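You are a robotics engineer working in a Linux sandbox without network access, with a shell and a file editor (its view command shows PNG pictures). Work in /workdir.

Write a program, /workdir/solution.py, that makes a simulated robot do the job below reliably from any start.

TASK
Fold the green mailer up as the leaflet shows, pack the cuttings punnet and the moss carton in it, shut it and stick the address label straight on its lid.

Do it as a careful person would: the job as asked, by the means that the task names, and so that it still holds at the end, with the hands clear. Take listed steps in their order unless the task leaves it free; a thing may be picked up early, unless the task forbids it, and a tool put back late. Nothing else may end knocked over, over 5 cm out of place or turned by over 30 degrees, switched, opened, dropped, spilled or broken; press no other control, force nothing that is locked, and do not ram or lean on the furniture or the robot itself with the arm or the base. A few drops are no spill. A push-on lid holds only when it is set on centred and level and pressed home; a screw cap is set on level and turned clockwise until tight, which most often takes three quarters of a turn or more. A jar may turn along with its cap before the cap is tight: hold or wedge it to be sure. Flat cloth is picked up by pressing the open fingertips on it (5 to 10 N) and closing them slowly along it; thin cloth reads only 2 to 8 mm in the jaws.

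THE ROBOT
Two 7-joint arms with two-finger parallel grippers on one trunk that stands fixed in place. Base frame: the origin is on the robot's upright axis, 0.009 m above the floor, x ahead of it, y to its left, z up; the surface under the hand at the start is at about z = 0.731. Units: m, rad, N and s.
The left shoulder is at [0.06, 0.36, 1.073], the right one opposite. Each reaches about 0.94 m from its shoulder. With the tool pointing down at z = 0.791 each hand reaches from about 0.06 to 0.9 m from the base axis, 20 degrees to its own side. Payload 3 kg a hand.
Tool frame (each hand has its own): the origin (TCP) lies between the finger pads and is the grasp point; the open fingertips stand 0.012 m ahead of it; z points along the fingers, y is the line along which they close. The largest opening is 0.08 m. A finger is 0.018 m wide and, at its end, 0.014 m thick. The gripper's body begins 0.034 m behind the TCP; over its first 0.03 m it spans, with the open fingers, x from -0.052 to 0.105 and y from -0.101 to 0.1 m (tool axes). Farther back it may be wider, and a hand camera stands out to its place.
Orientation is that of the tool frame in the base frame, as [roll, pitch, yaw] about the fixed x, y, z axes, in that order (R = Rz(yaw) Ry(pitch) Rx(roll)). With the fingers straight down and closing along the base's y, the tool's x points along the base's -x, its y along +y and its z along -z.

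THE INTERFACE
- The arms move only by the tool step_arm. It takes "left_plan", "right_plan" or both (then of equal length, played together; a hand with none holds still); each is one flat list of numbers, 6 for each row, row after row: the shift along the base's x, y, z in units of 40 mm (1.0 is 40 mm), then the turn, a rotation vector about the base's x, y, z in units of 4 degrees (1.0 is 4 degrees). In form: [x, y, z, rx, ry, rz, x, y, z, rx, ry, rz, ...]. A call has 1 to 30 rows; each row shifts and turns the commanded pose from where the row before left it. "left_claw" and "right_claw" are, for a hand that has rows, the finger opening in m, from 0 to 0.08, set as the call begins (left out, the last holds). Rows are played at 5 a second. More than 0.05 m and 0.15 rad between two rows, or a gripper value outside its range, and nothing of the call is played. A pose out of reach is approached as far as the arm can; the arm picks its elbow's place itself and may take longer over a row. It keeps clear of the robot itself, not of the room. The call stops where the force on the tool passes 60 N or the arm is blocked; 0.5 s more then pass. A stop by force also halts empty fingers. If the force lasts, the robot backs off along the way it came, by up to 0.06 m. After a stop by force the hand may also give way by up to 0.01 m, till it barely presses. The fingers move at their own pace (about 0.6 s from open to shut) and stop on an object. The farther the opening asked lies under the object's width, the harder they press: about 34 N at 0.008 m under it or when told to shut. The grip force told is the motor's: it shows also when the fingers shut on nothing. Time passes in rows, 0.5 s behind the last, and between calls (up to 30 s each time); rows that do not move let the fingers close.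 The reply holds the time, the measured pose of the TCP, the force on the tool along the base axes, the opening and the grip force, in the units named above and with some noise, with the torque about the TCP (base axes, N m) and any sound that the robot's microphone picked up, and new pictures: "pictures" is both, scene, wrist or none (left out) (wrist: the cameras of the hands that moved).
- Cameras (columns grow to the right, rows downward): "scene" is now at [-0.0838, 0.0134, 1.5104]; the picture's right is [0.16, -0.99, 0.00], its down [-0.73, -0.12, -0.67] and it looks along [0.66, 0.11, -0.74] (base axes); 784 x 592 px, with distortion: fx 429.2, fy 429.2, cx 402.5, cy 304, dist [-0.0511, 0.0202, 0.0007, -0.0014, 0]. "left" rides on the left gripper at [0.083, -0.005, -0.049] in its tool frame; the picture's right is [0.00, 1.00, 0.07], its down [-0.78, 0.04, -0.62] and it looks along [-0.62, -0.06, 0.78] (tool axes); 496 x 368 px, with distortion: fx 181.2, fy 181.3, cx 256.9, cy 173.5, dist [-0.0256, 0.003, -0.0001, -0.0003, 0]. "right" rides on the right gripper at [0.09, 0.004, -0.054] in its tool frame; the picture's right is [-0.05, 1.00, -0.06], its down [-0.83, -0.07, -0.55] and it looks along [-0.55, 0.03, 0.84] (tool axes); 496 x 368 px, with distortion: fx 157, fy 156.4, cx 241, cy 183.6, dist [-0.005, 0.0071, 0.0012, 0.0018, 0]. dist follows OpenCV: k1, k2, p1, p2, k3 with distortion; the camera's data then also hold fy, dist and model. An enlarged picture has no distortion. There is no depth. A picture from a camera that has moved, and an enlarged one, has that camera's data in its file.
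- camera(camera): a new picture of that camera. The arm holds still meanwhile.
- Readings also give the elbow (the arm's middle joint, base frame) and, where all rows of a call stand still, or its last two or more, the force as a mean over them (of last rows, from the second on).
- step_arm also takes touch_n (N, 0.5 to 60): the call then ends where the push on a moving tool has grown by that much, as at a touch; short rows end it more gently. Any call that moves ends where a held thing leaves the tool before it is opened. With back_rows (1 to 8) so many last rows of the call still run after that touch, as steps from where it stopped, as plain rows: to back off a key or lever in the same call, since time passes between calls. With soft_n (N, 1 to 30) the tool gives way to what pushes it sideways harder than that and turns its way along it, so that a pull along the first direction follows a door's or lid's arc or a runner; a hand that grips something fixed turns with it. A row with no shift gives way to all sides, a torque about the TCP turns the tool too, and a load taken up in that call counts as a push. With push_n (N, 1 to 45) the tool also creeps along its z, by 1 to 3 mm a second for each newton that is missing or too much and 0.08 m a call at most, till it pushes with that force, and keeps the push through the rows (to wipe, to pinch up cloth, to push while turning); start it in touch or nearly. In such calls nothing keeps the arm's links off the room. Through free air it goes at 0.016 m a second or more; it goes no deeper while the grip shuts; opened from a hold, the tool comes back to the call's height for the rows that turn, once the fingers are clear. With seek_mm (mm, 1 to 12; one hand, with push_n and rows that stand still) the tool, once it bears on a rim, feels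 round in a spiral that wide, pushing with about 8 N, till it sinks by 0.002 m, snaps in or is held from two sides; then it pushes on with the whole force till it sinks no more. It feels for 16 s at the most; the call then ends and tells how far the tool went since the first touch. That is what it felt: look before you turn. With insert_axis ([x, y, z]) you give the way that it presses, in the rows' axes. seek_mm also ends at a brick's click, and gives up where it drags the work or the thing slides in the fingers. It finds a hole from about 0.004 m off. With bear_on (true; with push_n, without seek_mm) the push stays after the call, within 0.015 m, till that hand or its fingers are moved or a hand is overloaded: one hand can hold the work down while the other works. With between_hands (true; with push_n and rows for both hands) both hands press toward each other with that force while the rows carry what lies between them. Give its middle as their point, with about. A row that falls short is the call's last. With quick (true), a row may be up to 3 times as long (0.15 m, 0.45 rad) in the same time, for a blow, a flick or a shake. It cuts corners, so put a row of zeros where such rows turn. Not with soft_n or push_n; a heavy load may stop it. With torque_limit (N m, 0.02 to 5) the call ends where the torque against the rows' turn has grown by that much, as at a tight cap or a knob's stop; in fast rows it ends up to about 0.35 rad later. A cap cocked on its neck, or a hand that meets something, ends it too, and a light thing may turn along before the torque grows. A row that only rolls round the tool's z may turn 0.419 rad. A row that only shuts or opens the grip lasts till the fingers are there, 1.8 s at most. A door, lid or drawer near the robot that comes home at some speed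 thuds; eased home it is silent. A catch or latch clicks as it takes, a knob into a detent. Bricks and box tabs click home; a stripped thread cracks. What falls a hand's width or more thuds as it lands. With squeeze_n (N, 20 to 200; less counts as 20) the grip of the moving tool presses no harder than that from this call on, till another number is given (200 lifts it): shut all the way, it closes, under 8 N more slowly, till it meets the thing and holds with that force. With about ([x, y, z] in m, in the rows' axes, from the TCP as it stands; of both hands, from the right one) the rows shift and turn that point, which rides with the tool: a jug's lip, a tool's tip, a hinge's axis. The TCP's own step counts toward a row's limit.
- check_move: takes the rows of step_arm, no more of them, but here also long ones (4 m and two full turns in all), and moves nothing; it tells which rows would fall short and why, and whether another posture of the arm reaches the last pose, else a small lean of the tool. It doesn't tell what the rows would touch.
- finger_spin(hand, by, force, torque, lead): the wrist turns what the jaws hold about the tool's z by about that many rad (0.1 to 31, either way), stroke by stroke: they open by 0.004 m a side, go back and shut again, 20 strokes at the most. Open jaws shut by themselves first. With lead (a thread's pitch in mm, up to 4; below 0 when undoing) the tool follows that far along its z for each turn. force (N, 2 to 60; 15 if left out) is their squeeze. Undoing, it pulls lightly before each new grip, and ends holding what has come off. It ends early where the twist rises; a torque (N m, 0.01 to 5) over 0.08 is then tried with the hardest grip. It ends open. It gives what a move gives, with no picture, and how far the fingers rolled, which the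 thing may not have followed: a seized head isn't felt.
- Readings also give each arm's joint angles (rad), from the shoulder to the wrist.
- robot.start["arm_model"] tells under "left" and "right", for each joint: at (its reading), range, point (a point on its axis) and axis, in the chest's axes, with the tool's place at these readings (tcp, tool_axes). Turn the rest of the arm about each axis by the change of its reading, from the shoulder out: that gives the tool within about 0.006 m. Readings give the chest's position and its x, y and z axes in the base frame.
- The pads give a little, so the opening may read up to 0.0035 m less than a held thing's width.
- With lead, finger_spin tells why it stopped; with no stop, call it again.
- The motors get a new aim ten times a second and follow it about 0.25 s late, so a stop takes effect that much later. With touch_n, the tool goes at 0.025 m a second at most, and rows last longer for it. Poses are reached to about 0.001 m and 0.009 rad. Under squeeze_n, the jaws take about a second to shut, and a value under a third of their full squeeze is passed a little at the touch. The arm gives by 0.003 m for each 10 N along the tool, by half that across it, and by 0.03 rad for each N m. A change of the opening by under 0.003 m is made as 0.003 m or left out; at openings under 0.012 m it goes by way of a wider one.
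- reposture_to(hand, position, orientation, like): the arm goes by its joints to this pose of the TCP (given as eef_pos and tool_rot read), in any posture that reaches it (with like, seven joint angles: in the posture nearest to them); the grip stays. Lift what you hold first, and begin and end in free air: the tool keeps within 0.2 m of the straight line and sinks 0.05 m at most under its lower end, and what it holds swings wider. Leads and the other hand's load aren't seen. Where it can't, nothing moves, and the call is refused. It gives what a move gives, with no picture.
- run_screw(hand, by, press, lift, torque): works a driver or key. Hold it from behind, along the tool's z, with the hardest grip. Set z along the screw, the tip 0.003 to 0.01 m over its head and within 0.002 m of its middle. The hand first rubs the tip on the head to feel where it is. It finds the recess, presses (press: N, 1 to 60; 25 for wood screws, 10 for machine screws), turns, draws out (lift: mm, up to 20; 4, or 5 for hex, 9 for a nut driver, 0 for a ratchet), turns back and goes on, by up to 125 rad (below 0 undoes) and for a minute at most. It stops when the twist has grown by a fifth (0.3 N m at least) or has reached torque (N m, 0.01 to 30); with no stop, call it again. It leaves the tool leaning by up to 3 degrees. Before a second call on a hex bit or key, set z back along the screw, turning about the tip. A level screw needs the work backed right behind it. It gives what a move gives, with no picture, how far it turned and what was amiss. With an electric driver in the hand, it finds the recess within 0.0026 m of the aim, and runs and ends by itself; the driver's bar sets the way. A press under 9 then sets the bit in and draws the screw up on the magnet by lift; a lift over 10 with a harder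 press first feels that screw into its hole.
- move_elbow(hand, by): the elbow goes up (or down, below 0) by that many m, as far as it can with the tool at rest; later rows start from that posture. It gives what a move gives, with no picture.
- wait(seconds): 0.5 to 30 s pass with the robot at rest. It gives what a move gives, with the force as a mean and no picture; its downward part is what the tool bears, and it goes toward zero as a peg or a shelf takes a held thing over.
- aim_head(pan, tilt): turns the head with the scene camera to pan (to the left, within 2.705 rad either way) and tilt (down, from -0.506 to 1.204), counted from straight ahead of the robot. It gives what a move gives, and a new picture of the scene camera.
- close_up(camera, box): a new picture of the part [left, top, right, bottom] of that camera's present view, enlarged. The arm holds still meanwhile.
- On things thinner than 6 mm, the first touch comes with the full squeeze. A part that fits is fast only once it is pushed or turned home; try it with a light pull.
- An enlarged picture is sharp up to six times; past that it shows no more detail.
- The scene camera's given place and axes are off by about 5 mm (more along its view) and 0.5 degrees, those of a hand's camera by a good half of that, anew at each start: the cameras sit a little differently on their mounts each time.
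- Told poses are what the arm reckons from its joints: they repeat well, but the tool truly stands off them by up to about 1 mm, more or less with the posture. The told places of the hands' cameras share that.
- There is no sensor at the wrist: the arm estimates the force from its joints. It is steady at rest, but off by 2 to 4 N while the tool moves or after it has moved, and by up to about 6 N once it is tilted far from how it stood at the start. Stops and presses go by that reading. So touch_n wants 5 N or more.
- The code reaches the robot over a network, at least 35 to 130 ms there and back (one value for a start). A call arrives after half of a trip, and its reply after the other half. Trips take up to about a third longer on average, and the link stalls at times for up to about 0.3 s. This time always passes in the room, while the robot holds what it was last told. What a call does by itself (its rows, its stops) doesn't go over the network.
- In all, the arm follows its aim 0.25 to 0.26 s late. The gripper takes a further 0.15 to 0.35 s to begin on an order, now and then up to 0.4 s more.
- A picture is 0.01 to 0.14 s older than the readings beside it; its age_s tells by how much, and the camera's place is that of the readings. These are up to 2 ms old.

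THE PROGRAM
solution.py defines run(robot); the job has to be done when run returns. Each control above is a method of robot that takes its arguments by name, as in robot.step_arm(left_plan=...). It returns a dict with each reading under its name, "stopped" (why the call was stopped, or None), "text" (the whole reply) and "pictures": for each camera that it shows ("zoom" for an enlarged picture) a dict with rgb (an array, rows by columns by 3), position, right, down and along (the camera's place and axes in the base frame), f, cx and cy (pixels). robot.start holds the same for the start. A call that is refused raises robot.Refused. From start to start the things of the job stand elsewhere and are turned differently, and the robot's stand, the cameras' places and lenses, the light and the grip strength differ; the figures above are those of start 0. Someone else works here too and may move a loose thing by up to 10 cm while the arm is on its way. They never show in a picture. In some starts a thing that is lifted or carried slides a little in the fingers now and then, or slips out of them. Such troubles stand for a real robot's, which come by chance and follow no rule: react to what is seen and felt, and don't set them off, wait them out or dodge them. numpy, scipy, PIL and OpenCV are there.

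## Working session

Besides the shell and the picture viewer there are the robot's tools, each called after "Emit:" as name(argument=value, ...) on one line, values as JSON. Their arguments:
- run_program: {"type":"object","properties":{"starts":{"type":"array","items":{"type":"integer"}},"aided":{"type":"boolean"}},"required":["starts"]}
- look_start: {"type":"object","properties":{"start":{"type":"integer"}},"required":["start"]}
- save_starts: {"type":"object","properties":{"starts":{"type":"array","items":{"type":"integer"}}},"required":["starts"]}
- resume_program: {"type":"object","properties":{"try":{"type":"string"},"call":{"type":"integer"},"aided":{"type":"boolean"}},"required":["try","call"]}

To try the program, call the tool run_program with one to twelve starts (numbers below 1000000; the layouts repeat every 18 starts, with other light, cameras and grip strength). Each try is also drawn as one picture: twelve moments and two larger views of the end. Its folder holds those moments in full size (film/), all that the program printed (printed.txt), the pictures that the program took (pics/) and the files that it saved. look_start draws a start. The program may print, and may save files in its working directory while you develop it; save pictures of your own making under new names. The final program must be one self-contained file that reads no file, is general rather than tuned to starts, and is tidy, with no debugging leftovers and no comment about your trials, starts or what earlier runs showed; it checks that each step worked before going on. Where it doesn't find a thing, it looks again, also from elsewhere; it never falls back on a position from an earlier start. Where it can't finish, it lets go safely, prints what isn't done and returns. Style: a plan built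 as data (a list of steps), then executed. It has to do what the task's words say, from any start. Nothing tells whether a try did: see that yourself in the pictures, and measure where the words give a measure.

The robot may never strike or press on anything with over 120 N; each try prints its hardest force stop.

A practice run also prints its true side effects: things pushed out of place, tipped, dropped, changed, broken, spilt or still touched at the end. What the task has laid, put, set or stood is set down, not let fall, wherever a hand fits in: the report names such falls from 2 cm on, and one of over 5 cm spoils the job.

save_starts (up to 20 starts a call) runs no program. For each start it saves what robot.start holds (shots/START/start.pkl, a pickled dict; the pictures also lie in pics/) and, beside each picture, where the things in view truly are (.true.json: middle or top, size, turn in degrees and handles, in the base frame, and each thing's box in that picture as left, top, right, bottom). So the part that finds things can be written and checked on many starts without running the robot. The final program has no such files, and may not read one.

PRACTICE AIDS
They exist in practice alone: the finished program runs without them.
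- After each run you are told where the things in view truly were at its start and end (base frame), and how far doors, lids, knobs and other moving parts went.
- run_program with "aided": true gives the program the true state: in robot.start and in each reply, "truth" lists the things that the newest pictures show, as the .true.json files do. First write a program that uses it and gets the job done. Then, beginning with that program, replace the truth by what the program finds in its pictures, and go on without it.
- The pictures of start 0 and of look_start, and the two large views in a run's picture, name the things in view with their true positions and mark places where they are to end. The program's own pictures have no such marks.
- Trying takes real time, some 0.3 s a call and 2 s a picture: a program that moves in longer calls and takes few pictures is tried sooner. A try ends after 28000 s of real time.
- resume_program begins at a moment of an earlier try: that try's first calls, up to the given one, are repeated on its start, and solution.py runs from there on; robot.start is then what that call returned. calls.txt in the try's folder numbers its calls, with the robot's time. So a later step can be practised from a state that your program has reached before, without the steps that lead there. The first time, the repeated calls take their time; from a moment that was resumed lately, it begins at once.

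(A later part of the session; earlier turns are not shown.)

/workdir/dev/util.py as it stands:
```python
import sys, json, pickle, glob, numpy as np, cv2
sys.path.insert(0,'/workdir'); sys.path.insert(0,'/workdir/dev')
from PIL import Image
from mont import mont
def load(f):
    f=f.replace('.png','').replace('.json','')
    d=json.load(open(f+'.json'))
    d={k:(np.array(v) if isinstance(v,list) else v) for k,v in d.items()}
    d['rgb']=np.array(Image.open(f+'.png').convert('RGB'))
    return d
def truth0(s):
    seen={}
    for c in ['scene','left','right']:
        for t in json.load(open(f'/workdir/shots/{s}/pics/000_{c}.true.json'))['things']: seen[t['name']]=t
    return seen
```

```bash
cd /workdir && cat src/c_steps.py; cat src/dev.py
```

```text
# ---------------------------------------------------------------- folding

FINGER = 13.3
LID_HINGE = vec(52.5, 64.5)
FRONT = -90
LEANING_BACK = tool(FRONT, lean_y=38)


def outward(hand):
    """The azimuth of the mailer's end on this hand's side."""
    return 90 - 90 * SIDE[hand]


def park(job, hand, camera=None, jaws=None):
    """Takes the hand up and out to its own side, upright, and rolls it there for what it does next."""
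    arms, box = job.arms, job.box
    x, y, z = box.local(arms.aim[hand][0])
    out = box.world([SIDE[hand] * max(SIDE[hand] * x, 250), y, max(z, 150)]), upright(hand, arms.aim[hand][1])
    arms.go(hand, raised(arms.aim[hand], max(0, 110 - z)), out)
    goal = box.pose(SIDE[hand] * 250, 0, 150, tool(outward(hand) if camera is None else camera))
    arms.go(hand, *arms.flight(hand, goal), jaws=jaws)
    arms.untwist(hand)


def hold_flap(job, hand):
    """Presses the flat side flap on this hand's side onto the table."""
    axes = tool(outward(hand), lean_x=SIDE[hand] * 24)
    park(job, hand, jaws=70)
    touching = job.box.pose(SIDE[hand] * 160, 0, CARD + 3.6, axes)
    job.arms.go(hand, raised(touching, 100), raised(touching, 60))
    job.arms.go(hand, raised(touching, 6), speed=STEADY)
    job.arms.go(hand, raised(touching, -10), speed=SLOW)


def pusher(job, hand, x, corner, way, below, lean, aside):
    """Pose of a shut hand whose side lies against a card's edge (y, z) from the front (-1) or from behind (+1)."""
    camera, half = (0, FINGER) if hand == 'right' else (FRONT, 9)
    out, z = half * heading(-lean) - below * heading(90 - lean)
    return job.box.pose(x, corner[0] + way * out, corner[1] + z, tool(camera, aside, way * lean))


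def wall_point(way, angle, reach):
    """The point (y, z) on the outer face of the front (-1) or back (+1) wall that lies this far from its hinge."""
    return (vec(HALF_DEPTH, CARD / 2) + reach * heading(angle) + CARD / 2 * heading(angle - 90)) * [way, 1]


def drag(job, hand, dx, dy, dyaw=0):
    arms, box = job.arms, job.box
    touching = box.pose(0, 25, CARD, tool(FRONT))
    arms.go(hand, *arms.flight(hand, raised(touching, 120)), raised(touching, 8), jaws=76)
    arms.go(hand, raised(touching, -6), speed=SLOW)
    job.note('pressed')
    arms.go(hand, Frame(box.world([dx, dy, 0]), box.yaw + dyaw).pose(0, 25, CARD - 6, tool(FRONT)), speed=STEADY)
    job.note('dragged')
    arms.go(hand, raised(arms.aim[hand], 30), speed=STEADY)
    job.locate()


def hold_down(job, y):
    """Presses a flat panel onto the table with the left hand, which leans out of the right one's way."""
    touching = job.box.pose(-28, y - 7, CARD + 5.5, LEANING_BACK)
    job.arms.go('left', raised(touching, 40), raised(touching, 6))
    job.arms.go('left', raised(touching, -8), speed=SLOW)


def crease_walls(job):
    """Scoops up the overhanging front edge twice: with the base held down, and with the back wall held down."""
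    arms = job.arms
    park(job, 'right', jaws=0)
    park(job, 'left', FRONT, jaws=70)
    for hold, hinge, angle in ((22, HALF_DEPTH, 75), (85, -HALF_DEPTH, 62)):
        hold_down(job, hold)
        job.locate()
        rest = job.angle('front wall') if hinge < 0 else 0
        edge = wall_point(-1, rest, WALL) * [-1, 1] - [hinge, 0]

        def at(a, overlap):
            corner = ((np.linalg.norm(edge) - overlap) * heading(azimuth(edge) + a) + [hinge, 0]) * [-1, 1]
            return pusher(job, 'right', 62, corner, -1, 15, 15 + corner[1] / 20, 8 if hinge < 0 else 0)

        arms.go('right', raised(at(0, -14), 110), at(0, -14))
        arms.go('right', *[at(a, 5) for a in sweep(0, angle)], speed=STEADY)
        arms.wait(4)
        job.note('up')
        arms.go('right', *[at(a, 5) for a in sweep(angle, 20, 10)], at(15, -20), speed=2 * STEADY)
        arms.go('right', raised(arms.aim['right'], 50))
        arms.go('left', raised(arms.aim['left'], 40), speed=STEADY)
    job.locate()


def raise_wall(job, hand, way):
    """Folds the creased wall well over and holds it there, so that it springs back to nearly upright."""
    arms, length = job.arms, WALL + (LID + TUCK if way > 0 else 0)

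    def at(angle, reach, below):
        lean = np.interp(angle, [45, 100], [0, 15]) if way > 0 else np.interp(angle, [45, 100], [15, 0])
        return pusher(job, hand, -20 if way > 0 else 45, wall_point(way, angle, reach - below), way, 0, lean,
                      np.interp(angle, [45, 100], [0, -20 if way > 0 else 0])) if angle > 90 - lean else \
            pusher(job, hand, -20 if way > 0 else 45, wall_point(way, angle, reach), way, below, lean,
                   np.interp(angle, [45, 100], [0, -20 if way > 0 else 0]))

    park(job, hand, FRONT if way > 0 else 0, jaws=0)
    hold_flap(job, OTHER[hand])
    job.locate()
    rest = job.angle('back wall' if way > 0 else 'front wall')
    if rest < 15:
        raise Trouble('the wall stayed flat')
    beside = at(rest, length + 14, 15)
    arms.go(hand, raised(beside, 90), beside)
    arms.go(hand, *[at(a, length - np.interp(a, [rest, 70], [4, 1]), 15) for a in sweep(rest, 126)], speed=2 * STEADY)
    job.note('over')
    arms.go(hand, at(126, 52, 0), speed=2 * STEADY)
    arms.go(hand, at(132, 52, 0), at(140, 52, 0), at(150, 52, 0), speed=SLOW)
    arms.wait(10)
    job.note('held')
    arms.go(hand, at(126, 52, 0), *[at(a, length, 15) for a in sweep(122, 66, 10)], speed=2 * STEADY)
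    arms.go(hand, raised(arms.aim[hand], 60))
    job.locate()


def fold_ears(job, hand):
    """Hooks each ear at this end round with one finger, then holds both well in till their creases settle."""
    arms, side = job.arms, SIDE[hand]
    axes = tool(outward(hand) + 180, lean_x=side * 55)
    park(job, hand, FRONT - side * 30, jaws=80)

    def at(x, y):
        return job.box.pose(side * x, y, 25, axes)

    arms.go(hand, raised(at(165, 40), 60))
    for way in (1, -1):
        arms.go(hand, at(160, way * 40), jaws=80)
        arms.go(hand, at(120, way * 40), speed=STEADY)
        arms.go(hand, at(118, way * 30), at(113, way * 16), at(102, way * 7), speed=STEADY / 2, jaws=26)
        arms.wait(2)
        job.note('hooked')
        arms.go(hand, at(160, way * 16), speed=2 * STEADY)
    arms.go(hand, at(160, 0), jaws=80)
    arms.go(hand, at(116, 0), speed=STEADY)
    arms.go(hand, at(100, 0), at(60, 0), speed=STEADY / 2, jaws=52)
    arms.wait(10)
    job.note('in')
    arms.go(hand, at(100, 0), speed=STEADY / 2, jaws=30)
    arms.go(hand, at(170, 0))
    job.locate()


def right_back_wall(job):
    """Nudges the back wall forward, since a crease stays where it was last pushed to."""
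    arms = job.arms
    park(job, 'left', FRONT, jaws=0)

    def at(angle):
        return pusher(job, 'left', -20, wall_point(1, angle, WALL + LID + TUCK), 1, 20, 0, 0)

    arms.go('left', raised(arms.aim['left'], 110), raised(at(58), 90), at(58))
    arms.go('left', *map(at, sweep(58, 94)), *map(at, sweep(94, 76)), speed=2 * STEADY)
    arms.go('left', raised(at(76), 60))


def pinch_front(job, hand):
    """Takes the front wall between the fingers, which sets it upright and the mailer square to the hand."""
    arms, side = job.arms, SIDE[hand]
    park(job, hand, jaws=44)
    pose = job.box.pose(side * 35, -HALF_DEPTH, 47, tool(outward(hand), side * 42))
    wide = shifted(pose, job.box.axes @ [0, -8, 0])
    arms.go(hand, raised(backed(wide, 40), 50), backed(wide, 40))
    arms.go(hand, wide, speed=STEADY)
    arms.go(hand, pose, speed=SLOW, jaws=16)
    if not 1 < arms.grip(hand, 0) < 6:
        raise Trouble('the front wall is not between the fingers')
    return pose


def roll_side(job, hand):
    """Raises the side wall at this end and rolls its inner half over the ears till its tab clicks into the base."""
    arms, side, holder = job.arms, SIDE[hand], OTHER[hand]
    park(job, hand, FRONT, jaws=0)
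    flat = pinch_front(job, holder)
    job.locate()
    box = job.box

    def at(corner, lean, offset, skew=0):
        """The pose in which the point of the fingertips that lies so far inward of their middle is at (x, z)."""
        x, z = corner + offset * heading(-lean)
        return box.pose(side * x, -20 - skew / 2, z, tool(FRONT - side * skew, side * lean))

    def lifting(angle, overlap):
        lean = np.interp(angle, [0, 30], [10, 20])
        edge = vec(HALF_LENGTH, 0) + (SIDE_FLAP - overlap) * heading(angle)
        corner = edge - np.interp(angle, [0, 90], [14, 20]) * heading(90 - lean)
        return at(np.maximum(corner, [0, 6.5]), lean, FINGER, np.interp(angle, [40, 80], [15, 0]))

    def rolling(angle):
        hinge = vec(HALF_LENGTH, WALL + CARD / 2) + 7 * heading(90 + angle / 2)
        corner = hinge + np.interp(angle, [120, 160], [37, 32]) * heading(90 + angle) + CARD / 2 * heading(angle)
        lean = np.interp(angle, [100, 180], [20, 0])
        gap = (HALF_LENGTH + CARD / 2 - corner[0]) / heading(lean)[0] if angle > 90 else 47
        return at(corner, lean, gap / 2 + np.interp(angle, [20, 70], [FINGER, 0])), gap

    pivot, tilt = box.world([-side * HALF_LENGTH, 0, 0]), spin(box.axes @ [0, -side * 4.5, 0])
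    arms.go(holder, (pivot + tilt @ (flat[0] - pivot), tilt @ flat[1]), speed=SLOW)
    arms.go(hand, raised(lifting(9, -14), 60))
    arms.go(hand, lifting(9, -14), speed=STEADY)
    job.note('tilted')
    arms.go(hand, *[lifting(a, 4) for a in sweep(9, 30)], speed=STEADY)
    arms.move({hand: [lifting(a, 4) for a in sweep(33, 100)], holder: [flat]}, STEADY)
    job.note('up')
    arms.go(hand, rolling(10)[0], jaws=47)
    arms.go(hand, *[rolling(a)[0] for a in sweep(10, 100)], speed=STEADY / 2)
    job.note('level')
    arms.heard = ''
    for angle in (120, 135, 150, 160, 170, 180):
        pose, gap = rolling(angle)
        arms.go(hand, pose, pose, speed=STEADY, jaws=gap if angle < 180 else 0)
    arms.wait(1)
    clicked = 'click' in arms.heard
    job.note('rolled %.1f' % arms.opening(hand))
    arms.grip(hand, 30)
    arms.go(hand, raised(pose, 55), speed=2 * STEADY)
    arms.grip(hand, 0)
    arms.go(hand, raised(pose, 40), speed=STEADY)
    arms.go(hand, raised(pose, 28), speed=SLOW)
    arms.go(hand, raised(pose, 70))
    if not clicked:
        raise Trouble('the tab did not click')


def let_go_front(job, hand):
    job.arms.grip(hand, 30)
    job.arms.go(hand, backed(job.arms.aim[hand], 45), speed=STEADY)


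def sideways(hand, lean=78):
    """Axes of a hand that points at the mailer's end almost level, its camera on top."""
    return tool(outward(hand) + 180, lean_x=SIDE[hand] * lean)


def fold_wing(job, hand):
    """Pushes the wing round with one finger and squeezes it against the lid till its crease settles."""
    arms, side = job.arms, SIDE[hand]

    def at(angle):
        reach = 44 if angle <= 90 else 44 - FINGER
        x, y = vec(WING_HINGE, LID_HINGE[0] + 2) + reach * heading(-angle) + CARD / 2 * heading(90 - angle)
        gap = 52 if angle < 120 else LID_HINGE[0] + 2 + CARD / 2 - y
        axes = sideways(hand, np.interp(angle, [45, 120], [68, 78]))
        return job.box.pose(side * (x + 2), y + gap / 2 + (FINGER if angle <= 90 else 0), 100, axes), gap

    park(job, hand, FRONT - side * 30, jaws=52)
    behind = shifted(at(0)[0], job.box.axes @ [0, 14, 0])
    arms.go(hand, backed(behind, 90), backed(behind, 30))
    arms.go(hand, behind, speed=2 * STEADY)
    arms.go(hand, *[at(a)[0] for a in (*sweep(0, 90), *sweep(91, 119))], speed=STEADY / 2)
    job.note('wing')
    for angle in (135, 150, 165, 140, 119):
        pose, gap = at(angle)
        arms.go(hand, pose, pose, speed=STEADY, jaws=gap)
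        if angle > 160:
            arms.wait(10)
            job.note('held')
    arms.go(hand, backed(pose, 50), speed=STEADY)
    job.locate()


def hold_wall(job, hand):
    """Pushes the finished side wall to a known place, then presses on its narrow top, clear of the lid's way."""
    arms, side = job.arms, SIDE[hand]
    box = job.box = Frame(job.box.world([-side * 5, 0, 0]), job.box.yaw)

    def at(x, z):
        return box.pose(side * (x - 2), -8, z + 9, sideways(hand))

    arms.go(hand, at(115, 80), at(115, 50), jaws=54)
    arms.go(hand, at(93.5, 50), speed=STEADY / 2)
    arms.go(hand, at(99, 50), at(99, 72), at(85, 72), speed=STEADY)
    arms.go(hand, at(85, 58), speed=SLOW)
    job.note('wall held %s' % box.local(arms.pose(hand)[0]).round(1))


def let_go_wall(job, hand):
    clear = raised(job.arms.pose(hand), 5)
    job.arms.go(hand, clear, backed(clear, 40), speed=STEADY)


def flap_point(lid, flap, reach):
    """The point (y, z) of the tuck flap this far from its crease; both angles count forward from straight up."""
    return LID_HINGE + LID * heading(90 + lid) + reach * heading(90 + lid + flap)


def open_lid(job, hand):
    """Takes the lid far back by its tuck flap, which creases the flap and makes room for packing."""
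    arms = job.arms

    def at(lid, flap):
        return job.box.pose(SIDE[hand] * 20, *flap_point(lid, flap, 38), tool(outward(hand), lean_y=-lid - flap))

    park(job, hand, jaws=50)
    arms.go(hand, raised(arms.aim[hand], 100), raised(at(0, 0), 45))
    arms.go(hand, at(0, 0), speed=STEADY)
    if not 1 < arms.grip(hand, 0) < 6:
        raise Trouble('the tuck flap is not between the fingers')
    arms.go(hand, *[at(-90 * part, 115 * part) for part in np.linspace(0, 1, 16)], speed=STEADY)
    arms.wait(10)
    job.note('back')
    arms.go(hand, *[at(-90 * part, 115 * part) for part in np.linspace(1, 0.6, 7)], speed=STEADY)
    arms.grip(hand, 40)
    arms.go(hand, backed(arms.aim[hand], 45))
    job.locate()


def pack(job, hand, name):
    arms, t = job.arms, job.things[name]
    yaw = wrapped(t['yaw'], job.box.yaw + outward(hand), 180)
    height = 1000 * t['size'][2]
    grasp = vec(1000 * t['centre'][0], 1000 * t['centre'][1], job.box.origin[2] + height - 12), tool(yaw)
    park(job, hand, jaws=80)
    arms.go(hand, *arms.flight(hand, raised(grasp, 140)), raised(grasp, 30))
    arms.go(hand, grasp, speed=STEADY)
    print('grip', arms.grip(hand, 0, squeeze_n=20), arms.grip(hand, 0), arms.readings[hand + '_grasp_force'])
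    goal = job.box.pose(0, 2, max(22, CARD + job.packed + height - 12), tool(outward(hand)))
    job.packed += height
    arms.go(hand, raised(grasp, 130), carrying=True)
    arms.go(hand, *arms.flight(hand, raised(goal, 160)), raised(goal, 70), carrying=True)
    arms.go(hand, raised(goal, 10), speed=STEADY / 2, carrying=True)
    arms.go(hand, goal, speed=SLOW, carrying=True)
    job.note('down')
    arms.grip(hand, arms.opening(hand) + 8)
    arms.go(hand, raised(goal, 70), speed=STEADY)
    arms.go(hand, raised(goal, 160), squeeze_n=200)
    job.locate()


def shut_lid(job, hand):
    """Brings the lid over by its tuck flap, which the front finger curls inside the front wall, and presses it home."""
    arms, gap = job.arms, 55

    def at(corner, lean, offset):
        """The pose in which the point of the fingertips that lies so far in front of their middle is at (y, z)."""
        return job.box.pose(0, *(corner + offset * heading(lean)), tool(outward(hand), lean_y=-lean))

    def curling(lid):
        flap = np.interp(lid, [-30, 40], [62, 112])
        outer = FINGER if lid + flap < 90 else 0
        corner = flap_point(lid, flap, 31 + outer) + CARD / 2 * heading(lid + flap)
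        return at(corner, np.interp(lid, [0, 40], [0, 15]), gap / 2 + outer)

    behind = shifted(curling(-75), job.box.axes @ [0, 25, 0])
    arms.go(hand, raised(arms.aim[hand], 230 - job.box.local(arms.aim[hand][0])[2]), raised(behind, 90), jaws=gap)
    arms.go(hand, behind, speed=2 * STEADY)
    for a, b in ((-75, -30), (-30, 0), (0, 20), (20, 40), (40, 55), (55, 66)):
        arms.go(hand, *map(curling, sweep(a, b, 4)), speed=STEADY)
        job.note('lid %d' % b)
    arms.go(hand, at(vec(-18, 89), 8, -gap / 2), speed=STEADY / 2)
    job.note('over')
    let_go_wall(job, OTHER[hand])
    arms.go(hand, at(vec(-20, 72), 0, -gap / 2), at(vec(-20, 60), 0, -gap / 2), speed=SLOW)
    job.note('home')
    arms.wait(10)
    arms.go(hand, at(vec(-20, 80), 0, -gap / 2), speed=SLOW)
    arms.go(hand, raised(arms.aim[hand], 60))
    job.locate()


class Job:
    def __init__(self, robot):
        self.robot = robot
        self.arms = Arms(robot, robot.wait(seconds=0.5))
        self.z, self.was, self.things, self.packed = None, {}, {}, 0
        self.locate()

    def truth(self, label=''):
        T = {t['name'].replace('green mailer ', ''): t for c in CAMS for t in self.robot.camera(camera=c).get('truth', [])}
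        m = T.get('green mailer'); self.things.update(T)
        F = [(self.box.axes.T @ self.arms.force(h)).round().astype(int).tolist() for h in HANDS] if self.z else ''
        print('%.0f' % self.arms.readings['time_s'], label, m and (*[round(1000 * c) for c in m['centre']], m['yaw'], m['tilt']), *F,
              ' '.join('%s=%.0f' % (''.join(w[0] for w in k.split()), t['now']) for k, t in sorted(T.items()) if 'now' in t and 'switch' not in k and abs(t['now'] - self.was.get(k, 0)) > 1.5 and not self.was.update({k: t['now']})))
        self.arms.heard = ''
        open('joints.txt', 'a').write('%.0f %s\n' % (self.arms.readings['time_s'], [np.round(self.arms.readings[h + '_joint angles'], 1).tolist() for h in HANDS]))
        return T

    note = truth

    def angle(self, name):
        return self.T[name]['now']

    def locate(self):
        self.T = self.truth()
        m = self.T.get('green mailer') or FALLBACK
        self.z = self.z or TABLE_Z or 1000 * m['foot_top_z'][0] + 0.6
        self.box = Frame([1000 * m['centre'][0], 1000 * m['centre'][1], self.z], m['yaw'])


TABLE_Z = None
FALLBACK = {'centre': [.479, .139], 'yaw': -103, 'foot_top_z': [.7345]}
CAMS = ('scene', 'left', 'right')


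class Listen:
    def __init__(self, robot):
        self.r = robot

    def __getattr__(self, name):
        f = getattr(self.r, name)
        if name in ('start', 'Refused'):
            return f

        def call(**kw):
            r = f(**kw)
            for l in r.get('text', '').split('\n'):
                if re.search('click|sound|thud|crack|heard|out of reach|stopped', l):
                    print('  >', l[:110])
            return r
        return call


STEPS = []


def run(robot):
    robot = Listen(robot)
    job = Job(robot)
    try:
        for step, *args in STEPS:
            step(job, *args)
    except Trouble as e:
        print('TROUBLE', step.__name__, str(e)[:150]); job.note()
    robot.wait(seconds=0.5)
```

```bash
cd /workdir && cat dev/sim.py
```

```text
"""Offline replica: floating compliant hands + mailer, kinematic arms for reach checks."""
import sys,pickle,copy; sys.path[:0]=['/workdir','/workdir/dev']
import numpy as np, mujoco, cv2
from scipy.spatial.transform import Rotation as Rot
from scipy.spatial import ConvexHull
from util import truth0
A=np.array; HANDS=('left','right')
def rect(x0,x1,y0,y1): return [(x0,y0),(x1,y0),(x1,y1),(x0,y1)]
P={'base':(None,(0,0),None,rect(-88,88,-51.5,51.5),0),
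 'fw':('base',(0,-51.5),(0,-1),rect(-85.5,85.5,-114.5,-51.5),171),
 'bw':('base',(0,51.5),(0,1),rect(-85.5,85.5,51.5,114.5),171),
 'l':('bw',(0,114.5),(0,1),rect(-78,78,114.5,213.5),156),
 'tf':('l',(0,213.5),(0,1),[(-73,213.5),(73,213.5),(73,251),(67,265),(53,271),(-53,271),(-67,265),(-73,251)],146)}
for n,s in (('r',1),('l',-1)):
    M=lambda pts,t=1:[(s*x,t*y) for x,y in pts]
    for e,t in (('f',-1),('b',1)):
        P[n+e+'e']=(e+'w',(s*84.5,t*80),(s,0),M([(85.5,54.5),(128,54.5),(132,58.5),(132,97),(108,111.5),(85.5,113)],t),58)
    P[n+'ow']=('base',(s*88,0),(s,0),M(rect(88,151,-53,53)),106)
    P[n+'wt']=(n+'ow',(s*151,0),(s,0),M(rect(151,158,-49,49)),100)
    P[n+'iw']=(n+'wt',(s*158,0),(s,0),M([(158,-48.7),(218.7,-46.3),(218.7,46.3),(158,48.7)]),98)
    P[n+'lw']=('l',(s*76,160),(s,0),M([(78,117),(85,118),(100,125),(120,144),(131,160),(131,189.5),(78,208)]),91)
FULL={'f':'front','b':'back','e':'ear','w':'wall'}
def fullname(k):
    if k in('fw','bw','l','tf'): return {'fw':'front wall','bw':'back wall','l':'lid','tf':'tuck flap'}[k]
    return {'r':'right ','l':'left '}[k[0]]+{'fe':'front ear','be':'back ear','ow':'outer wall','wt':'wall top','iw':'inner wall','lw':'lid wing'}[k[1:]]
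def lay(rows): return [(x,y,12-w) for w,x0,x1,y0,y1 in rows for x in(x0,x1) for y in(y0,y1)]
HP={'body':lay([(46,-16,16,-97,97),(52,-19,19,-102,102),(100,-27,27,-102,102),(112,-31,31,-90,90)]),
    'block':lay([(46,-52,-32,-14,14),(82,-52,-32,-14,14)]),'cam':lay([(55,70,105,-14,14),(90,70,105,-14,14)]),
    'stick':[(x,y,12-w) for x,w in((25,90),(25,102),(80,75),(80,87)) for y in(-8,8)],
    'pilot':lay([(115,30,88,-22,22),(160,30,88,-22,22)]),
    'wrist':[(r*np.cos(a),r*np.sin(a),12-w) for w,r in((112,44),(140,55),(290,55)) for a in np.arange(10)*np.pi/5]}
FING=lambda s:[(x,s*y,z) for x,y,z in lay([(0,-8.4,8.4,0,12.8),(.6,-9,9,0,13.3),(17,-9,9,0,13.3)])]
ROOT=lambda s:[(x,s*y,z) for x,y,z in lay([(15,-9,9,.5,13.3),(30,-10.5,10.5,.5,21.5),(38,-11.5,11.5,.5,24.5),(46,-11.5,11.5,.5,24.5)])]
def S(v): return ' '.join('%.6g'%x for x in np.ravel(v))
def quat(R): return Rot.from_matrix(R).as_quat()[[3,0,1,2]]
def segd(a,b,c,d):
    t=np.linspace(0,1,9)[:,None]
    return np.linalg.norm((a+(b-a)*t)[:,None]-(c+(d-c)*t)[None],axis=2).min()
def rod(a,t):
    K=A([[0,-a[2],a[1]],[a[2],0,-a[0]],[-a[1],a[0],0]]); return np.eye(3)+np.sin(t)*K+(1-np.cos(t))*K@K
class Arm:
    def __init__(s,m,chest):
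        s.q0=A(m['at']); s.q=s.q0.copy(); s.rg=A(m['range']); s.pt=A(m['point'])+chest; s.ax=A(m['axis']); s.ax/=np.linalg.norm(s.ax,axis=1)[:,None]
        s.tcp=A(m['tcp'])+chest; s.R0=Rot.from_matrix(A(m['tool_axes']).T).as_matrix()
    def fk(s,q):
        R=np.eye(3); t=np.zeros(3); ps=[];ax=[]
        for i in range(7):
            ps.append(R@s.pt[i]+t); ax.append(R@s.ax[i]); Q=rod(s.ax[i],q[i]-s.q0[i]); t=t+R@(s.pt[i]-Q@s.pt[i]); R=R@Q
        return R@s.tcp+t,R@s.R0,A(ps),A(ax)
    def ik(s,p,R,n=12):
        q=s.q
        for it in range(n):
            a,B,ps,ax=s.fk(q); e=np.r_[p-a,.3*Rot.from_matrix(R@B.T).as_rotvec()]
            if it>1 and np.abs(e).max()<3e-4: break
            J=np.vstack([np.cross(ax,a-ps).T,.3*ax.T])
            lo,hi=q-s.rg[:,0],s.rg[:,1]-q
            g=np.clip(.3-lo,0,1)-np.clip(.3-hi,0,1); g[2]-=.02*q[2]
            Ji=J.T@np.linalg.inv(J@J.T+1e-4*np.eye(6)); dq=Ji@e+(g-Ji@J@g)*(.5 if it<n-4 else 0)
            q=np.clip(q+dq*min(1,.25/np.abs(dq).max()),*s.rg.T)
        s.q=q; return np.abs(e).max()
    def caps(s):
        a,B,ps,ax=s.fk(s.q); z=B[:,2]; u=ax[4]*np.sign(ax[4]@(ps[3]-ps[4])); n=ax[5]; W=ps[4]
        return {'elbow':(ps[3]-.06*ax[3],ps[3]+.06*ax[3],.06),'fore':(W+.36*u,W+.21*u,.06),'side+':(W+.075*n+.14*u,W+.085*n,.04),'side-':(W-.075*n+.14*u,W-.085*n,.04),'w6':(W,a-.207*z,.052),'wrist':(a-.14*z,a-.25*z,.045),'pilot':(a-.128*z,a-.128*z+.06*B[:,0],.03),'body':(a-.066*z-.072*B[:,1],a-.066*z+.072*B[:,1],.033),'cam':(a-.06*z-.04*B[:,0],a-.06*z+.088*B[:,0],.02)}
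class Refused(Exception): pass
class Sim:
    Refused=Refused
    def __init__(s,start=1,pose=None,edge=75,mu=.85,muc=.35,verbose=True):
        st=pickle.load(open(f'/workdir/shots/{start}/start.pkl','rb')); T=truth0(start); s.T=T; s.verbose=verbose
        m=T['green mailer']; z=s.z=m['foot_top_z'][0]; pose=pose or (*m['centre'][:2],m['yaw']); RB=Rot.from_euler('z',pose[2],degrees=True).as_matrix()
        s.mesh={}
        def geom(n,pts,extra): s.mesh[n]=A(pts,float)/1000; return f'<geom name="{n}" type="mesh" mesh="{n}" {extra}/>'
        def body(k):
            par,h,o,poly,L=P[k]
            g=geom(k,[(x-h[0],y-h[1],t) for x,y in poly for t in(-1.5,1.5)],f'density="170" friction="{muc}"')+''.join(body(c) for c in P if P[c][0]==k)
            if not par: return f'<body name="base" pos="{pose[0]} {pose[1]} {z+.0015}" quat="{S(quat(RB))}"><freejoint/>{g}</body>'
            return f'<body name="{k}" pos="{S((A(h)-P[par][1])/1000)} 0"><joint name="{k}" axis="{o[1]} {-o[0]} 0" range="-3.1 {1.75 if k[1:] in("wt","iw") else 3.1}" armature="2e-5" solimpfriction=".9995 .9999 .001" solreffriction=".002 1" damping="{L*3e-5}" frictionloss="{L*2e-5}"/>{g}</body>'
        def box(n,c,sz,R,extra,free=''): return f'<body name="{n}" pos="{S(c)}" quat="{S(quat(R))}">{free}'+geom(n,[A([a,b,c_])*sz*500 for a in(-1,1) for b in(-1,1) for c_ in(-1,1)],extra)+'</body>'
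        w=body('base')
        w+=f'<geom name="table" type="box" size=".7 .25 .0125" pos="{S(A([*pose[:2],z-.0125])+RB@[.35,.25-edge/1000,0])}" quat="{S(quat(RB))}" friction=".28" priority="1"/>'
        for n in('label feeder','cuttings punnet','moss carton'):
            if n in T: t=T[n]; w+=box(n.split()[1],t['centre'],A(t['size']),Rot.from_euler('z',t['yaw'],degrees=True).as_matrix(),'mass=".04" friction=".35"','' if 'feeder' in n else '<freejoint/>')
        eq=act=ten=''; s.aim={}
        for h in HANDS:
            p=A(st[h+'_eef_pos']); R=Rot.from_euler('xyz',st[h+'_tool_rot']).as_matrix(); s.aim[h]=(p,R); H=h[0].upper(); at=f'pos="{S(p)}" quat="{S(quat(R))}"'
            w+=f'<body name="m{h}" mocap="true" {at}/><body name="{h}" {at} gravcomp="1"><freejoint/><inertial pos="0 0 0" mass="1" diaginertia=".008 .008 .008"/>'
            w+=''.join(geom(H+n,v,'friction=".5" priority="2"') for n,v in HP.items())
            for c,k in(('+',1),('-',-1)):
                w+=f'<body name="{H}f{c}" gravcomp="1"><joint name="{H}f{c}" type="slide" axis="0 {k} 0" range="0 .04" armature="1" damping="200"/>'+geom(H+'f'+c,FING(k),f'mass=".02" friction="{mu} .012" condim="4" priority="2"')+geom(H+'g'+c,ROOT(k),f'mass=".02" friction="{mu}" priority="2"')+'</body>'
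            ten+=f'<fixed name="{H}"><joint joint="{H}f+" coef=".5"/><joint joint="{H}f-" coef=".5"/></fixed>'; act+=f'<position tendon="{H}" kp="16000" forcerange="-60 60"/>'
            w+='</body>'; eq+=f'<weld body1="m{h}" body2="{h}" solref="-1200 -35" solimp=".5 .5 .001" torquescale="2"/><joint joint1="{H}f+" joint2="{H}f-" solref="-500 -30" solimp=".5 .5 .001"/>'
        xml=f'<mujoco><compiler angle="radian"/><option timestep=".001" integrator="implicitfast" cone="elliptic" impratio="60"/><default><geom solref=".004 1" solimp=".95 .99 .001"/><joint solreflimit=".004 1"/></default><asset>'+''.join(f'<mesh name="{n}" vertex="{S(v)}"/>' for n,v in s.mesh.items())+f'</asset><worldbody>{w}</worldbody><equality>{eq}</equality><tendon>{ten}</tendon><actuator>{act}</actuator><contact><exclude body1="Lf+" body2="Lf-"/><exclude body1="Rf+" body2="Rf-"/></contact></mujoco>'
        s.m=mujoco.MjModel.from_xml_string(xml); s.d=mujoco.MjData(s.m)
        s.hn=[k for k in P if P[k][0]]; s.jid=A([s.m.joint(k).id for k in s.hn]); s.qa=s.m.jnt_qposadr[s.jid]; s.M=A([P[k][4]*9e-4 for k in s.hn])
        s.mx=np.full(len(s.hn),13.); s.rest=s.mx*0; s.claw={h:.08 for h in HANDS}
        for n in('Lf+','Lf-','Rf+','Rf-'): s.d.joint(n).qpos=.04
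        s.arm={h:Arm(st['arm_model'][h],A(st['chest position'])) for h in HANDS}
        s.film=[]; s.con={}; s.F={h:np.zeros(3) for h in HANDS}; s.names=[s.m.geom(i).name for i in range(s.m.ngeom)]; s.near=(9,''); s.marg={}; s.click=set(); s.sound=''
        s.faces={}
        for _ in range(20): s.tick()
        s.start=dict(st); s.start.update(s.reply()); s.start['pictures']=st['pictures']; s.start['truth']=s.truth()
    def save(s): return copy.deepcopy((s.d.qpos,s.d.qvel,s.d.time,s.d.mocap_pos,s.d.mocap_quat,s.mx,s.rest,s.claw,s.aim,s.arm,s.click))
    def load(s,x):
        s.d.qpos[:],s.d.qvel[:],s.d.time,s.d.mocap_pos[:],s.d.mocap_quat[:],s.mx,s.rest,s.claw,s.aim,s.arm,s.click=copy.deepcopy(x); s.tick(); s.start.update(s.reply()); s.start['truth']=s.truth()
    def crease(s,q):
        s.mx=np.maximum(s.mx,q); band=np.maximum(1.3,.06*s.mx); fast=s.mx-.565*(s.mx-13)+band+.02*s.mx; slow=np.maximum(12,.47*s.mx)
        s.rest=np.clip(s.rest,q-fast,q+fast*.7); s.rest+=(np.clip(s.rest,q-slow,q+slow*.45)-s.rest)*.01/4
        k=s.M/np.radians(slow); s.m.dof_frictionloss[s.m.jnt_dofadr[s.jid]]=k*np.radians(band)
        return k
    def tick(s):
        q=np.degrees(s.d.qpos[s.qa]); k=s.crease(q); r=s.rest.copy()
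        for n in 'rl':
            i=[s.hn.index(n+x) for x in('ow','wt','iw')]
            if n not in s.click and q[i].sum()>267 and abs(q[i[0]]-90)<8: s.click.add(n); s.sound+='\nsound: a click'
            if n in s.click: r[i]=90; k[i]=3
        s.m.qpos_spring[s.qa]=np.radians(r); s.m.jnt_stiffness[s.jid]=k
        s.d.ctrl[:]=[s.claw[h]/2-(.004 if s.claw[h]==0 else 0) for h in HANDS]
        mujoco.mj_step(s.m,s.d,10)
    def sense(s):
        f=np.zeros(6); c={}; s.F={h:np.zeros(3) for h in HANDS}
        for i,(a,b) in enumerate(s.d.contact.geom):
            a,b=s.names[a],s.names[b]
            if 'table' in(a,b) and not(a[0] in'LR' or b[0] in'LR'): continue
            mujoco.mj_contactForce(s.m,s.d,i,f); k='/'.join(sorted(n.rstrip('+-').replace('Lg','Lf').replace('Rg','Rf') for n in(a,b))); c[k]=c.get(k,0)+f[0]; w=f[:3]@s.d.contact.frame[i].reshape(3,3)
            for n,sg in((a,-1),(b,1)):
                if n[0] in'LR': s.F['left' if n[0]=='L' else 'right']+=sg*w
        for k,v in c.items(): s.con[k]=max(s.con.get(k,0),v)
    def pose(s,h): b=s.d.body(h); return b.xpos.copy(),b.xmat.reshape(3,3).copy()
    def reply(s,stopped=None,text=''):
        r={'stopped':stopped,'text':'stop'+text+s.sound,'time_s':s.d.time,'pictures':{}}; s.sound=''
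        for h in HANDS:
            p,R=s.pose(h); H=h[0].upper()
            r.update({h+'_eef_pos':p,h+'_tool_rot':Rot.from_matrix(R).as_euler('xyz'),h+'_force':s.F[h].round(1),h+'_opening':round(float(s.d.joint(H+'f+').qpos[0]+s.d.joint(H+'f-').qpos[0]),4),h+'_grasp_force':0,h+'_joint angles':list(s.arm[h].q.round(2))})
        return r
    def step_arm(s,left_plan=None,right_plan=None,left_claw=None,right_claw=None,touch_n=None,**kw):
        rows={h:A(p).reshape(-1,6) for h,p in zip(HANDS,(left_plan,right_plan)) if p is not None}
        for h,c in zip(HANDS,(left_claw,right_claw)):
            if c is not None: assert h in rows and 0<=c<=.08; s.claw[h]=c
        n=len(next(iter(rows.values()))); assert n<=30
        s.sense(); F0=dict(s.F); stopped=None
        for i in range(n):
            d={h:(r[i,:3]*.04,np.radians(r[i,3:]*4)) for h,r in rows.items()}; a0=dict(s.aim)
            L=max(np.linalg.norm(x[0]) for x in d.values()); assert L<=.0501
            k=max(20,int(L/.025*100)) if touch_n else 20
            for j in range(1,k+1):
                for h,(a,b) in d.items():
                    t=np.linalg.norm(b); s.aim[h]=(a0[h][0]+a*j/k,rod(b/max(t,1e-12),t*j/k)@a0[h][1]); m=HANDS.index(h)
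                    s.d.mocap_pos[m]=s.aim[h][0]; mujoco.mju_mat2Quat(s.d.mocap_quat[m],s.aim[h][1].ravel())
                s.tick()
                if j%4==0:
                    s.sense()
                    if max(np.linalg.norm(s.F[h]) for h in HANDS)>60: stopped='force passed its limit'
                    elif touch_n and max(np.linalg.norm(s.F[h]-F0[h]) for h in d)>touch_n: stopped='touch'
                    if stopped: break
            for h in d:
                a=s.arm[h]; e=a.ik(*s.aim[h]); mg=np.minimum(a.q-a.rg[:,0],a.rg[:,1]-a.q)
                s.marg[h]=min(s.marg.get(h,(9,0)),(round(float(mg.min() if e<.002 else -e),3),int(mg.argmin())+1))
            cl,cr=(s.arm[h].caps() for h in HANDS)
            pl,pr=(A([np.linspace(v[0],v[1],7) for v in c.values()]) for c in(cl,cr)); rr=A([v[2] for v in cl.values()])
            D=np.linalg.norm(pl[:,None,:,None]-pr[None,:,None],axis=-1).min((2,3))-rr[:,None]-rr; ia,ib=np.unravel_index(D.argmin(),D.shape)
            s.near=min(s.near,(round(float(D.min()),3),list(cl)[ia]+'/'+list(cl)[ib]))
            s.film.append((s.d.time,s.d.qpos.copy()))
            if stopped: break
        for _ in range(50): s.tick()
        s.sense(); s.film.append((s.d.time,s.d.qpos.copy()))
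        if stopped:
            for h in (HANDS if 'limit' in stopped else rows):
                s.aim[h]=s.pose(h); s.d.mocap_pos[HANDS.index(h)]=s.aim[h][0]
        return s.reply(stopped)
    def reposture_to(s,hand,position,orientation,like):
        a=s.arm[hand]; q=a.q.round(1); a.q=np.clip(like,*a.rg.T); a.ik(*s.aim[hand],n=60); print('   reposture',hand,q,a.q.round(1)); return s.reply()
    def wait(s,seconds):
        for _ in range(int(seconds*100)): s.tick()
        return s.reply()
    def truth(s):
        p,R=s.pose('base'); T=dict(s.T)
        T['green mailer']=dict(T['green mailer'],centre=[round(float(x),4) for x in p],yaw=round(float(np.degrees(np.arctan2(R[1,0],R[0,0]))),1),tilt=round(float(np.degrees(np.arccos(min(1,R[2,2]))))))
        for n in('cuttings punnet','moss carton'):
            if n in T: p,R=s.pose(n.split()[1]); T[n]=dict(T[n],centre=list(p),yaw=np.degrees(np.arctan2(R[1,0],R[0,0])))
        for k,q in zip(s.hn,np.degrees(s.d.qpos[s.qa])): n='green mailer '+fullname(k); T[n]={'name':n,'now':q}
        return list(T.values())
    def camera(s,camera):
        if s.verbose: print('   [',' '.join('%s:%.0f'%kv for kv in s.con.items() if kv[1]>.3),*([s.near] if s.near[0]<.03 else []),*[(h[0],v) for h,v in s.marg.items() if v[0]<.15],']')
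        s.con={}; s.near=(9,''); s.marg={}
        return {'truth':s.truth(),'pictures':s.start['pictures']}
    def close_up(s,camera,box): return {'pictures':{'zoom':None}}
    def draw(s,q,az,el,c,span,W,H):
        d=mujoco.MjData(s.m); d.qpos[:]=q; mujoco.mj_kinematics(s.m,d); b=d.body('base'); R=b.xmat.reshape(3,3); yaw=np.arctan2(R[1,0],R[0,0])
        V=(Rot.from_euler('z',yaw+np.radians(az))*Rot.from_euler('x',-90-el,degrees=True)).as_matrix(); c=b.xpos+Rot.from_euler('z',yaw).apply(c)/1000; k=W/span*1000
        im=np.full((H,W,3),255,'u1'); zb=np.full((H,W),1e9); U,Vv=np.meshgrid(np.arange(W),np.arange(H))
        for n,v in s.mesh.items():
            if n not in s.faces:
                hl=ConvexHull(v); s.faces[n]=[(e,v[np.abs(v@e[:3]+e[3])<2e-5]) for e in np.unique(hl.equations.round(6),axis=0)]
            bd=d.body(int(s.m.geom(n).bodyid[0])); Q=V.T@bd.xmat.reshape(3,3); t=V.T@(bd.xpos-c)
            col=A((230,190,170) if n[0]=='L' else (170,180,240) if n[0]=='R' else (150,150,150) if n not in P else (60,210,220) if n[-1]=='e' and n!='base' else (90,190,90))
            for e,f in s.faces[n]:
                nn=Q@e[:3]
                if nn[2]>-1e-3: continue
                p=(f@Q.T+t)*k+[W/2,H/2,0]; hull=cv2.convexHull((p[:,:2]*16).astype('i4')); mk=np.zeros((H,W),'u1'); cv2.fillConvexPoly(mk,hull,1,8,4); cv2.polylines(mk,[hull],True,2,1,8,4)
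                zz=np.clip(p[0,2]-(nn[0]*(U-p[0,0])+nn[1]*(Vv-p[0,1]))/nn[2],p[:,2].min(),p[:,2].max()); ok=(mk>0)&(zz<zb); zb[ok]=zz[ok]
                im[ok]=col*(.6+.4*abs(nn@[.3,.5,.8])); im[ok&(mk==2)]=40
        return im
    def show(s,times,views=((20,25),),c=(0,0,70),span=420,W=300,H=220,cols=4,out='/tmp/m.png'):
        ts=A([t for t,_ in s.film]); ims=[]
        for t in times:
            for v in views:
                i=np.abs(ts-t).argmin(); im=s.draw(s.film[i][1],*v,c,span,W,H); cv2.putText(im,'%.1f'%ts[i],(2,12),0,.4,(0,0,0)); im[-1]=im[:,-1]=0; ims.append(im)
        ims+=[ims[0]*0]*(-len(ims)%cols); cv2.imwrite(out,np.vstack([np.hstack(ims[i:i+cols]) for i in range(0,len(ims),cols)]))
```

```bash
cd /workdir && cat dev/try.py dev/kin.py dev/util.py dev/vtest.py dev/layouts.py dev/steps.py build.sh mont.py; python3 dev/layouts.py
```

```text
"""python3 dev/try.py 'steps' [load=..] [save=..] [show=t,t,..]"""
import sys; sys.path[:0]=['/workdir','/workdir/dev']
import os; os.system('sh /workdir/build.sh')
from sim import *
import solution as S
o=dict(a.split('=',1) for a in sys.argv[2:]); E=lambda k,d:eval(o[k]) if k in o else d
s=Sim(E('start',1),pose=E('pose',None),edge=E('edge',95),mu=E('mu',.85),muc=E('muc',.35),verbose=E('v',1)); S.CAMS=('scene',); S.TABLE_Z=s.z*1000
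if 'load' in o: s.load(pickle.load(open(f'/tmp/{o["load"]}.pkl','rb')))
for k,(q,mx) in E('fold',{}).items():
    i=s.hn.index(k); s.d.qpos[s.qa[i]]=np.radians(q); s.mx[i]=mx; s.rest[i]=q-.055*mx
    if k[1:]=='iw' and q>85: s.click.add(k[0])
if sys.argv[1]: S.STEPS=eval(sys.argv[1],vars(S))
S.run(s)
if 'save' in o: pickle.dump(s.save(),open(f'/tmp/{o["save"]}.pkl','wb'))
if 'show' in o: s.show(E('show',0),E('views',((20,25),)),c=E('c',(0,0,70)),span=E('span',420))
import sys,pickle; sys.path[:0]=['/workdir','/workdir/dev']
from sim import *
import solution as S
st=pickle.load(open('/workdir/shots/1/start.pkl','rb'))
def follow(hand,box,poses,cam):
    a=Arm(st['arm_model'][hand],A(st['chest position'])); arms=S.Arms(None,st)
    path=arms.flight(hand,box.pose(S.SIDE[hand]*250,0,150,S.tool(cam)))+poses
    worst=(9,0)
    for p in arms.rows({hand:path},220)[hand]:
        p=S.backed(p,12); e=a.ik(p[0]/1000,p[1]); mg=np.minimum(a.q-a.rg[:,0],a.rg[:,1]-a.q)
        last=(round(float(mg.min() if e<.002 else -e),2),int(mg.argmin())+1); worst=min(worst,last)
    return worst,last,a
import sys, json, pickle, glob, numpy as np, cv2
sys.path.insert(0,'/workdir'); sys.path.insert(0,'/workdir/dev')
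from PIL import Image
from mont import mont
def load(f):
    f=f.replace('.png','').replace('.json','')
    d=json.load(open(f+'.json'))
    d={k:(np.array(v) if isinstance(v,list) else v) for k,v in d.items()}
    d['rgb']=np.array(Image.open(f+'.png').convert('RGB'))
    return d
def truth0(s):
    seen={}
    for c in ['scene','left','right']:
        for t in json.load(open(f'/workdir/shots/{s}/pics/000_{c}.true.json'))['things']: seen[t['name']]=t
    return seen
import sys,pickle,os,time; sys.path[:0]=['/workdir','/workdir/dev']
import numpy as np,cv2
from util import truth0
from solution import *
from multiprocessing import Pool
cv2.setNumThreads(1)
def one(s):
    t0=time.time()
    d=pickle.load(open(f'shots/{s}/start.pkl','rb')); T={**truth0(s%18),**truth0(s)}
    E=Eyes(None); P=[Picture(c,d['pictures'][c]) for c in CAMERAS]
    def err(f,n,per=360):
        t=T[n]; return '%.2f %s %+.0f'%(getattr(f,'score',0),(f.origin-1000*vec(*t['centre']))[:2].round(),wrapped(f.yaw-t['yaw'],0,per))
    b=E.find(P[0],'mailer',vec(580,200,740),330); o=err(b,'green mailer')
    b,a,n=E.fit(P,b,dict.fromkeys(list(PANELS)[1:],0),{'frame':(20,20,15,3)},True)
    o+=' > '+err(b,'green mailer')[4:]+' z%+.0f n%d'%(b.origin[2]-1000*T['green mailer']['foot_top_z'][0],n)
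    tb=E.table(P[0],b.world([0,40,0])); o+=' tab %+.1f'%(tb.yaw-T['mailer leaflet']['yaw']) if 'mailer leaflet' in T else ''
    for k,n in(('punnet','cuttings punnet'),('carton','moss carton'),('label','address label')):
        o+=' | '+err(E.find(P[0],k,tb.world([680,200,0]),300),n,360 if k=='label' else 180)
    return s,o+' %.0fs'%(time.time()-t0),tb,E.errors,b
if __name__=='__main__':
    R=Pool(4).map(one,sorted(map(int,os.listdir('shots'))))
    for r in R: print(*r[:2])
    pickle.dump({r[0]:r[2:] for r in R},open('/tmp/tables.pkl','wb'))
import sys,pickle; sys.path[:0]=['/workdir','/workdir/dev']
import numpy as np,cv2
from base import project
from util import truth0
ims=[]
for s in range(18):
    d=pickle.load(open(f'shots/{s}/start.pkl','rb')); pic=d['pictures']['scene']; T=truth0(s)
    z=T['green mailer']['foot_top_z'][0]
    k=260
    X,Y=np.meshgrid(np.arange(1.1,0.2,-1/k),np.arange(0.8,-0.55,-1/k),indexing='ij')
    uv=project(pic,np.stack([X,Y,X*0+z],-1)).astype('f4')
    im=cv2.remap(np.ascontiguousarray(pic['rgb'][...,::-1]),uv[...,0],uv[...,1],cv2.INTER_LINEAR)
    P=lambda x,y:(int((0.8-y)*k),int((1.1-x)*k))
    cv2.circle(im,P(.06,-.36),int(.78*k),(255,255,0),1); cv2.circle(im,P(.06,.36),int(.78*k),(0,255,255),1)
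    cv2.drawMarker(im,P(.5,0),(255,255,255),0,8)
    cv2.putText(im,str(s),(3,16),0,.6,(255,255,255),2); ims.append(im)
ims+= [ims[0]*0]*2
cv2.imwrite('/tmp/m.png',np.vstack([np.hstack(ims[i:i+4]) for i in range(0,20,4)]))
import sys,os
d=open('/workdir/src/dev.py').read()
d=d[:d.index('STEPS =')]+'STEPS = '+sys.argv[1]+'\n'+d[d.index('\n\ndef run'):]
open('/workdir/src/dev.py','w').write(d); os.system('sh /workdir/build.sh')
cd /workdir; cat src/a_motion.py src/b_vision.py src/c_steps.py src/x_test.py src/dev.py > solution.py
import sys
from PIL import Image
def mont(files,out,cols=2,scale=1.0):
    ims=[Image.open(f).convert('RGB') if isinstance(f,str) else Image.fromarray(f) for f in files]
    w=max(i.size[0] for i in ims);h=max(i.size[1] for i in ims)
    rows=(len(ims)+cols-1)//cols
    W=Image.new('RGB',(w*cols,h*rows))
    for k,i in enumerate(ims): W.paste(i,(w*(k%cols),h*(k//cols)))
    if scale!=1: W=W.resize((int(W.size[0]*scale),int(W.size[1]*scale)),Image.LANCZOS)
    W.save(out)
if __name__=='__main__':
    mont(sys.argv[4:],sys.argv[1],int(sys.argv[2]),float(sys.argv[3]))
```

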